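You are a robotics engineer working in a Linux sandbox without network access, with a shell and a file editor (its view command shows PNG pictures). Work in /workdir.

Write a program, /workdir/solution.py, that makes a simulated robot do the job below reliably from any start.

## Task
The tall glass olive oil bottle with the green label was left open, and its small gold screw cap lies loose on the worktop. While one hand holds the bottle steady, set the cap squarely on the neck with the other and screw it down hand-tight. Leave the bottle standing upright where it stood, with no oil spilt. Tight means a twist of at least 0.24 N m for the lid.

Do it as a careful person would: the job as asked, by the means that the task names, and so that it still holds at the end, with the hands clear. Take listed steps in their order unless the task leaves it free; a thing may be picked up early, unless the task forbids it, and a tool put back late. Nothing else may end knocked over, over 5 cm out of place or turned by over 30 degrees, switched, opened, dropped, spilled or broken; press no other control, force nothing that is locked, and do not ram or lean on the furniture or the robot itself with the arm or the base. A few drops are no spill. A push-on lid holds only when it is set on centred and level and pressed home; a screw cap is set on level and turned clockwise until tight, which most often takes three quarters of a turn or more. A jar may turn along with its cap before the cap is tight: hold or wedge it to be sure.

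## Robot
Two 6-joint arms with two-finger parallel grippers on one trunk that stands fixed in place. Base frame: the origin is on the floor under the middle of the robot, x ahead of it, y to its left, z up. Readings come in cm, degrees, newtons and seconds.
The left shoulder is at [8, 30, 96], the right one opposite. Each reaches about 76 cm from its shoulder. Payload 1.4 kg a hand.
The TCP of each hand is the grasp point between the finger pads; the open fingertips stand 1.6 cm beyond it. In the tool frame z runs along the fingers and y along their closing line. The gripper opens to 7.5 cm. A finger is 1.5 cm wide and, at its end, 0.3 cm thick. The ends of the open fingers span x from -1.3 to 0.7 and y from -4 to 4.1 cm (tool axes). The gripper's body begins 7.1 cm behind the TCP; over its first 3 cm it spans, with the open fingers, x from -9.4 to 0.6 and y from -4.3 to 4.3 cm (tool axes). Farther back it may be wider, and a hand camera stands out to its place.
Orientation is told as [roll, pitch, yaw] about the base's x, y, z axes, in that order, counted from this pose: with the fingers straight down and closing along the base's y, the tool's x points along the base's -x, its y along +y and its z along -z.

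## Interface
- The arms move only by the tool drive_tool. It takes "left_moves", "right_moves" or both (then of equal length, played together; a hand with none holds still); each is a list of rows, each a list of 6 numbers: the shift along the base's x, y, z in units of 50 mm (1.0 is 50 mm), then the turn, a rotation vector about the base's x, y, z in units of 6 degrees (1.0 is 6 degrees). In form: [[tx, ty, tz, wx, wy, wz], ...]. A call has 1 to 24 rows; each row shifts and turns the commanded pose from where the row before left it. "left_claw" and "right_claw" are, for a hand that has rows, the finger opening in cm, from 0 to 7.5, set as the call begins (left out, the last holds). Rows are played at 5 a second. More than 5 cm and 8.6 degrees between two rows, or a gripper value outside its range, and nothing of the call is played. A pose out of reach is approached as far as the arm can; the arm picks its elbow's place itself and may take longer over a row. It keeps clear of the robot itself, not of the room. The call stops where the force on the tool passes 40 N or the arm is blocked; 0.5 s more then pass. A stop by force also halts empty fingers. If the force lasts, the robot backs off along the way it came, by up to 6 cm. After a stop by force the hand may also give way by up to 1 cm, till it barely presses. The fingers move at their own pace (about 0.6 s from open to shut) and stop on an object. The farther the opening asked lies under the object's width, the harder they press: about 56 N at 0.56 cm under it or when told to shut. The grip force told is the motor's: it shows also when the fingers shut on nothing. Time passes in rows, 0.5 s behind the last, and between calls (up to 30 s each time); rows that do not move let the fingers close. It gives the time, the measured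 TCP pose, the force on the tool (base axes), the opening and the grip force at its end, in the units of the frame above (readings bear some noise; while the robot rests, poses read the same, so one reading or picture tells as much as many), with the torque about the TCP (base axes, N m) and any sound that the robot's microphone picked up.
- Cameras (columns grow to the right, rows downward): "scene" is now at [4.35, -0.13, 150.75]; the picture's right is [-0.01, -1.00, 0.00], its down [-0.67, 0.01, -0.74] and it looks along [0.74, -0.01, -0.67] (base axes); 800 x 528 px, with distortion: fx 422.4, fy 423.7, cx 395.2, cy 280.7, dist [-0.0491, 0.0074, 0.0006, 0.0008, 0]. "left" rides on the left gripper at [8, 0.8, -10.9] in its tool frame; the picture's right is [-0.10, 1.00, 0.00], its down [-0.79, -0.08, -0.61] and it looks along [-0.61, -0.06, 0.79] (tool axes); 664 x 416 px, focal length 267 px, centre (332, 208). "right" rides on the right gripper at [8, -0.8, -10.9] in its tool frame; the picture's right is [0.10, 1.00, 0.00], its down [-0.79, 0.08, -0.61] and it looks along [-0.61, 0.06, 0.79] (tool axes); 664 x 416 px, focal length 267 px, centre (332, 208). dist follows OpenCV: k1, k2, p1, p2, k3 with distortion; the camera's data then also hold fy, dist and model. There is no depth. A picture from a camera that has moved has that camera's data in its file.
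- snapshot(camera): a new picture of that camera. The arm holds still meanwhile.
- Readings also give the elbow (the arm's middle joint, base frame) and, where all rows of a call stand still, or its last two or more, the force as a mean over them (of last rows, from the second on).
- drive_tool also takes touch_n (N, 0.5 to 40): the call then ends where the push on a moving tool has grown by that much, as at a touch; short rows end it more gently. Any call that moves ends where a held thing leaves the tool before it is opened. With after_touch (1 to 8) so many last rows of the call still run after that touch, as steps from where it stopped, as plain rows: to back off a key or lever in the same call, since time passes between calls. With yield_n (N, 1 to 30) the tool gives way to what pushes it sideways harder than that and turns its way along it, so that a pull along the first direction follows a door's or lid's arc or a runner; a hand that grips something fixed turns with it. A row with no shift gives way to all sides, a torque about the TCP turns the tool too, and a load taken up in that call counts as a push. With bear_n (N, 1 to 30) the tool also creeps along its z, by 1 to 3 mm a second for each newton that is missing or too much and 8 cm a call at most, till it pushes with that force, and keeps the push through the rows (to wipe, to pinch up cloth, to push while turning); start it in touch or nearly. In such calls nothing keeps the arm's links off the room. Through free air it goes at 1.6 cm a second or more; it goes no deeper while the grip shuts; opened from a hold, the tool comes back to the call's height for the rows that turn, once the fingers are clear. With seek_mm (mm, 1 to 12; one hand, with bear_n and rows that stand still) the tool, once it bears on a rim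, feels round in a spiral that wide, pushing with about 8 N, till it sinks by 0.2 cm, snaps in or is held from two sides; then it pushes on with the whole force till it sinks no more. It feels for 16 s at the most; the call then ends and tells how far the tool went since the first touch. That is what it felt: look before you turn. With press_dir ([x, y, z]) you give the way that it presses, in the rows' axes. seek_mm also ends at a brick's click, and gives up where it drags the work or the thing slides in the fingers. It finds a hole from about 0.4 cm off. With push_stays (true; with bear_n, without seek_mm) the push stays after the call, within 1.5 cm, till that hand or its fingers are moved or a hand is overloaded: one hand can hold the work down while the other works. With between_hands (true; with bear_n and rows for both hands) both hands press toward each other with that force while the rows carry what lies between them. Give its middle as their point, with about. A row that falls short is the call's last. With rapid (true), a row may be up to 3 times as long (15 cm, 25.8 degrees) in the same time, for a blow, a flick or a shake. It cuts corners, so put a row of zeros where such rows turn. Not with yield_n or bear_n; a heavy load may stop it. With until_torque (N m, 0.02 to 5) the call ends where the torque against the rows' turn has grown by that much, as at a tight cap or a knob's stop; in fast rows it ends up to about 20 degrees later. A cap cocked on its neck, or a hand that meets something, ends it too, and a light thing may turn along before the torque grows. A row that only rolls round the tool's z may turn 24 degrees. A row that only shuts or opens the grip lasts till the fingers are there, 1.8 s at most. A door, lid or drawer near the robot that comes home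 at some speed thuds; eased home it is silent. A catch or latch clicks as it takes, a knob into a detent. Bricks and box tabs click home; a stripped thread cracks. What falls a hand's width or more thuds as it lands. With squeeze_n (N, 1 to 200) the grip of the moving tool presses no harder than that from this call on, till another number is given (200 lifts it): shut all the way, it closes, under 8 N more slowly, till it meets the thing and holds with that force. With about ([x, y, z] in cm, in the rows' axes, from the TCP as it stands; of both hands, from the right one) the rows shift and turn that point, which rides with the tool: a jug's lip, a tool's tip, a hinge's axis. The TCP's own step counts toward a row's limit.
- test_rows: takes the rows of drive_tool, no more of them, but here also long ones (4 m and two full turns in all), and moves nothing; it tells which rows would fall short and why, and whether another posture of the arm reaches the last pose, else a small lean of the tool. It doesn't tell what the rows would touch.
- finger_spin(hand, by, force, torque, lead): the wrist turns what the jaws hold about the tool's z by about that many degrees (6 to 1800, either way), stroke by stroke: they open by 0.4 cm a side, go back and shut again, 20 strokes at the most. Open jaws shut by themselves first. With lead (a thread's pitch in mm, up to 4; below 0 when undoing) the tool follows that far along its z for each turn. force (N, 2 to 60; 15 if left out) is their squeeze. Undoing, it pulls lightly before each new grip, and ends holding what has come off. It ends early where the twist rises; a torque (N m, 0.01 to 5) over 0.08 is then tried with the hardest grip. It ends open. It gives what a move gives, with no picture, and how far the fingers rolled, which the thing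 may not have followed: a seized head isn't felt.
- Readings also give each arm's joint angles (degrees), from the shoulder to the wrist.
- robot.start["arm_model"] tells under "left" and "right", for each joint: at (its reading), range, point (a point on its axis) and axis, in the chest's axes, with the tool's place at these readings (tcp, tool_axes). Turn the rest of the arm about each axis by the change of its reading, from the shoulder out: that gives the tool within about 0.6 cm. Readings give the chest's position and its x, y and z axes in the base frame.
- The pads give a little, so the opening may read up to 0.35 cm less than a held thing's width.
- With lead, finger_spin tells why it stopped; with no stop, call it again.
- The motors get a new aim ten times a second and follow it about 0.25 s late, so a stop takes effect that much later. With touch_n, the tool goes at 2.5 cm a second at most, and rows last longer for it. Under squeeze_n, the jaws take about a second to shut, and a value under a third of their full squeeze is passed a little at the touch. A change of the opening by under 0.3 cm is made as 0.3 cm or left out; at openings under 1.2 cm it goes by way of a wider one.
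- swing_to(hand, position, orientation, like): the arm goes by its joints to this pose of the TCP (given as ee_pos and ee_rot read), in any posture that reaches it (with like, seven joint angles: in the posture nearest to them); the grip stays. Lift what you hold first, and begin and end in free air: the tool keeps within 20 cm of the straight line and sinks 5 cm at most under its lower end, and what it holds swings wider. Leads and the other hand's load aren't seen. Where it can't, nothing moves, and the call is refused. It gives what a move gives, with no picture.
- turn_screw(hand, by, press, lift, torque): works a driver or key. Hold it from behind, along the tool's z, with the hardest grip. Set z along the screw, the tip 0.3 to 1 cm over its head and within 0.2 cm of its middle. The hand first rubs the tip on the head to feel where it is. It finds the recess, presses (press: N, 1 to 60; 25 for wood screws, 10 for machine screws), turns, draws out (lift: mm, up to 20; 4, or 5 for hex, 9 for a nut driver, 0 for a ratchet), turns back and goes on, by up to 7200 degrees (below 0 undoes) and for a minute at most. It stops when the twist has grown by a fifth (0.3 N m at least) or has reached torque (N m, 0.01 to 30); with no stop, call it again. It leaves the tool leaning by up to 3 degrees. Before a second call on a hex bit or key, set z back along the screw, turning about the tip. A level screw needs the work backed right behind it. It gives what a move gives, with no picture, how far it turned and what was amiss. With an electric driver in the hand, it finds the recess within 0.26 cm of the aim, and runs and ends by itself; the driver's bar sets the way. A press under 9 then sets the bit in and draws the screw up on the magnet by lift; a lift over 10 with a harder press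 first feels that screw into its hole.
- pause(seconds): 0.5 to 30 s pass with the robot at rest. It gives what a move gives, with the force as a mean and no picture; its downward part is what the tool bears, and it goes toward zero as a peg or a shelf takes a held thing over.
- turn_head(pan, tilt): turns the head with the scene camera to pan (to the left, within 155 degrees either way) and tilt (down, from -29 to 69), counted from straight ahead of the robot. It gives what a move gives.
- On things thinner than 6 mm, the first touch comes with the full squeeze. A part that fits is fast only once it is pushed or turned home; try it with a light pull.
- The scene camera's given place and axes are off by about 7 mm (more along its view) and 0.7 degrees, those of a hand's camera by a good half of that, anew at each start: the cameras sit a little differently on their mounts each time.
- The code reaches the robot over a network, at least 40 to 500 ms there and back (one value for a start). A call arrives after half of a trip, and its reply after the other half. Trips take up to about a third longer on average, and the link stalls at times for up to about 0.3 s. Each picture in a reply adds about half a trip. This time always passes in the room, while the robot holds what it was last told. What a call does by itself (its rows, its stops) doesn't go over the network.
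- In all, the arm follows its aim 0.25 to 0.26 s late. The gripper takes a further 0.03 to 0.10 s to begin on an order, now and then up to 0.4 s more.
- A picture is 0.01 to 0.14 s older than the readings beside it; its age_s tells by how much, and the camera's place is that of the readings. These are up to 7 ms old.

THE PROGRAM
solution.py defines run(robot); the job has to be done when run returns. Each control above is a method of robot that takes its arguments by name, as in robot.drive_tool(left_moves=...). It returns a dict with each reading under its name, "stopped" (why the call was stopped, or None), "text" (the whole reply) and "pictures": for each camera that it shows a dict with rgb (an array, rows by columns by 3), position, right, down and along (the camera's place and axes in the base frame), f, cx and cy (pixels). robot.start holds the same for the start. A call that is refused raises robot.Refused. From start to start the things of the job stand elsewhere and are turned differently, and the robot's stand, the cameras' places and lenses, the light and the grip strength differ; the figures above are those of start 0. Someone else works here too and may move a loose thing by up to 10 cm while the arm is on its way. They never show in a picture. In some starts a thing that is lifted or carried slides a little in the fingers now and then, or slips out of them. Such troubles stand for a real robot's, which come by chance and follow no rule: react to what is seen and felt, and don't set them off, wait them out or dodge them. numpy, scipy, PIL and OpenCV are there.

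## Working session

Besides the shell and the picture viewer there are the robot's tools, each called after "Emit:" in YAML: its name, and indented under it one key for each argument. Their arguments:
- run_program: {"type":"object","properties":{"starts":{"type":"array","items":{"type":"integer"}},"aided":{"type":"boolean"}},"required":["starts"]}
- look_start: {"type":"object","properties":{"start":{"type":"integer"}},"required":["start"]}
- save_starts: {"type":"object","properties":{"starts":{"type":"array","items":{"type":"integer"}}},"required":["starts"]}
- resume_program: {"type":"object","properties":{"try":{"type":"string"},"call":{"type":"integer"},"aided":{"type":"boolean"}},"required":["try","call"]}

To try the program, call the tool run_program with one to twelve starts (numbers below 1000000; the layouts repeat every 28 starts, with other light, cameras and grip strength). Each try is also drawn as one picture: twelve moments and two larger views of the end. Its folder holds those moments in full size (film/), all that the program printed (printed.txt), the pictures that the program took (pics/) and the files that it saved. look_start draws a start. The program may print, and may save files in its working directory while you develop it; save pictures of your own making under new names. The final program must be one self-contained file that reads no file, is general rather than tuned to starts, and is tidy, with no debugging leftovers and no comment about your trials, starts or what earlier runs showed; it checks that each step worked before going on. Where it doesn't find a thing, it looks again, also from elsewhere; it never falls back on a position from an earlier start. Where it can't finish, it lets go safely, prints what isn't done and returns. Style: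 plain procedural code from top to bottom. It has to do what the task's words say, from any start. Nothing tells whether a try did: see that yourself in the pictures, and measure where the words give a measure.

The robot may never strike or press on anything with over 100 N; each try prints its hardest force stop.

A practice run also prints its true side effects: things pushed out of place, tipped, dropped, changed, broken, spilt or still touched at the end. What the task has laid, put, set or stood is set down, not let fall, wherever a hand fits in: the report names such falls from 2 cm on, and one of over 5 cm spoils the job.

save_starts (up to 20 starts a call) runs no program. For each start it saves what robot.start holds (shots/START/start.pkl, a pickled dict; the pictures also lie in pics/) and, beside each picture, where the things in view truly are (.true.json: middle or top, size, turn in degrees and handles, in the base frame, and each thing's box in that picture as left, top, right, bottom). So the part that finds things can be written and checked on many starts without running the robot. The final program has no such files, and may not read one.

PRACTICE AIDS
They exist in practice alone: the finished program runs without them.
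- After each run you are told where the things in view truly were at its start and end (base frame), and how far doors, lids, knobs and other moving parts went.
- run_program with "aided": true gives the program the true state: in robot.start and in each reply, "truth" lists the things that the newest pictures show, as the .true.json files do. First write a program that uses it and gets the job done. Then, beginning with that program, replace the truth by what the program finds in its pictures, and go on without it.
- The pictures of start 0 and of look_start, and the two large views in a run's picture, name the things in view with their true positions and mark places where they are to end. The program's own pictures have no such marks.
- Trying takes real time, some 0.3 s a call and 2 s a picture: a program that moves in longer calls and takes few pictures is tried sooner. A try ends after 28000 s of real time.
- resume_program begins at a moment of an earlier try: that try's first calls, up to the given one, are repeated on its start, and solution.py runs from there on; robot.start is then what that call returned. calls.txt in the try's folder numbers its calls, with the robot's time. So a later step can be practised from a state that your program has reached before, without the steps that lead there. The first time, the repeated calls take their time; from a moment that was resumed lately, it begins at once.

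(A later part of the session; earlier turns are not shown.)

```bash
cd /workdir && md5sum solution.py dev/final_v2.py && wc -l solution.py && python3 -m py_compile solution.py && ls runs | tail -5 && ls runs/033_start239
```

```text
beb70f6f437e05bd208e685567df577d  solution.py
beb70f6f437e05bd208e685567df577d  dev/final_v2.py
1344 solution.py
032_start232
033_start236
033_start237
033_start238
033_start239
calls.txt
film
film.png
pics
printed.txt
solution.py
```

View /workdir/runs/033_start239/film.png

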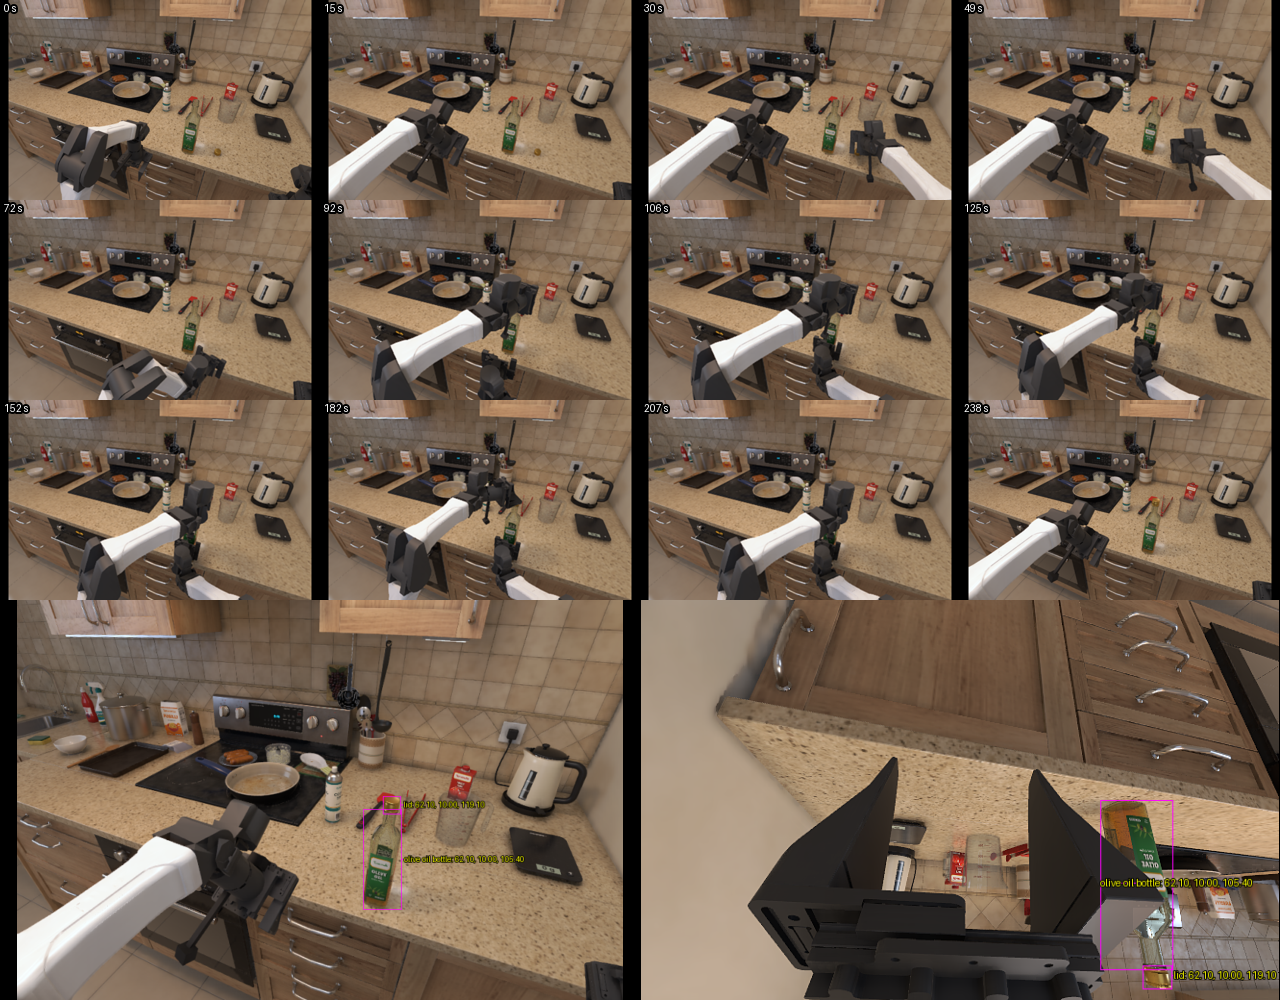

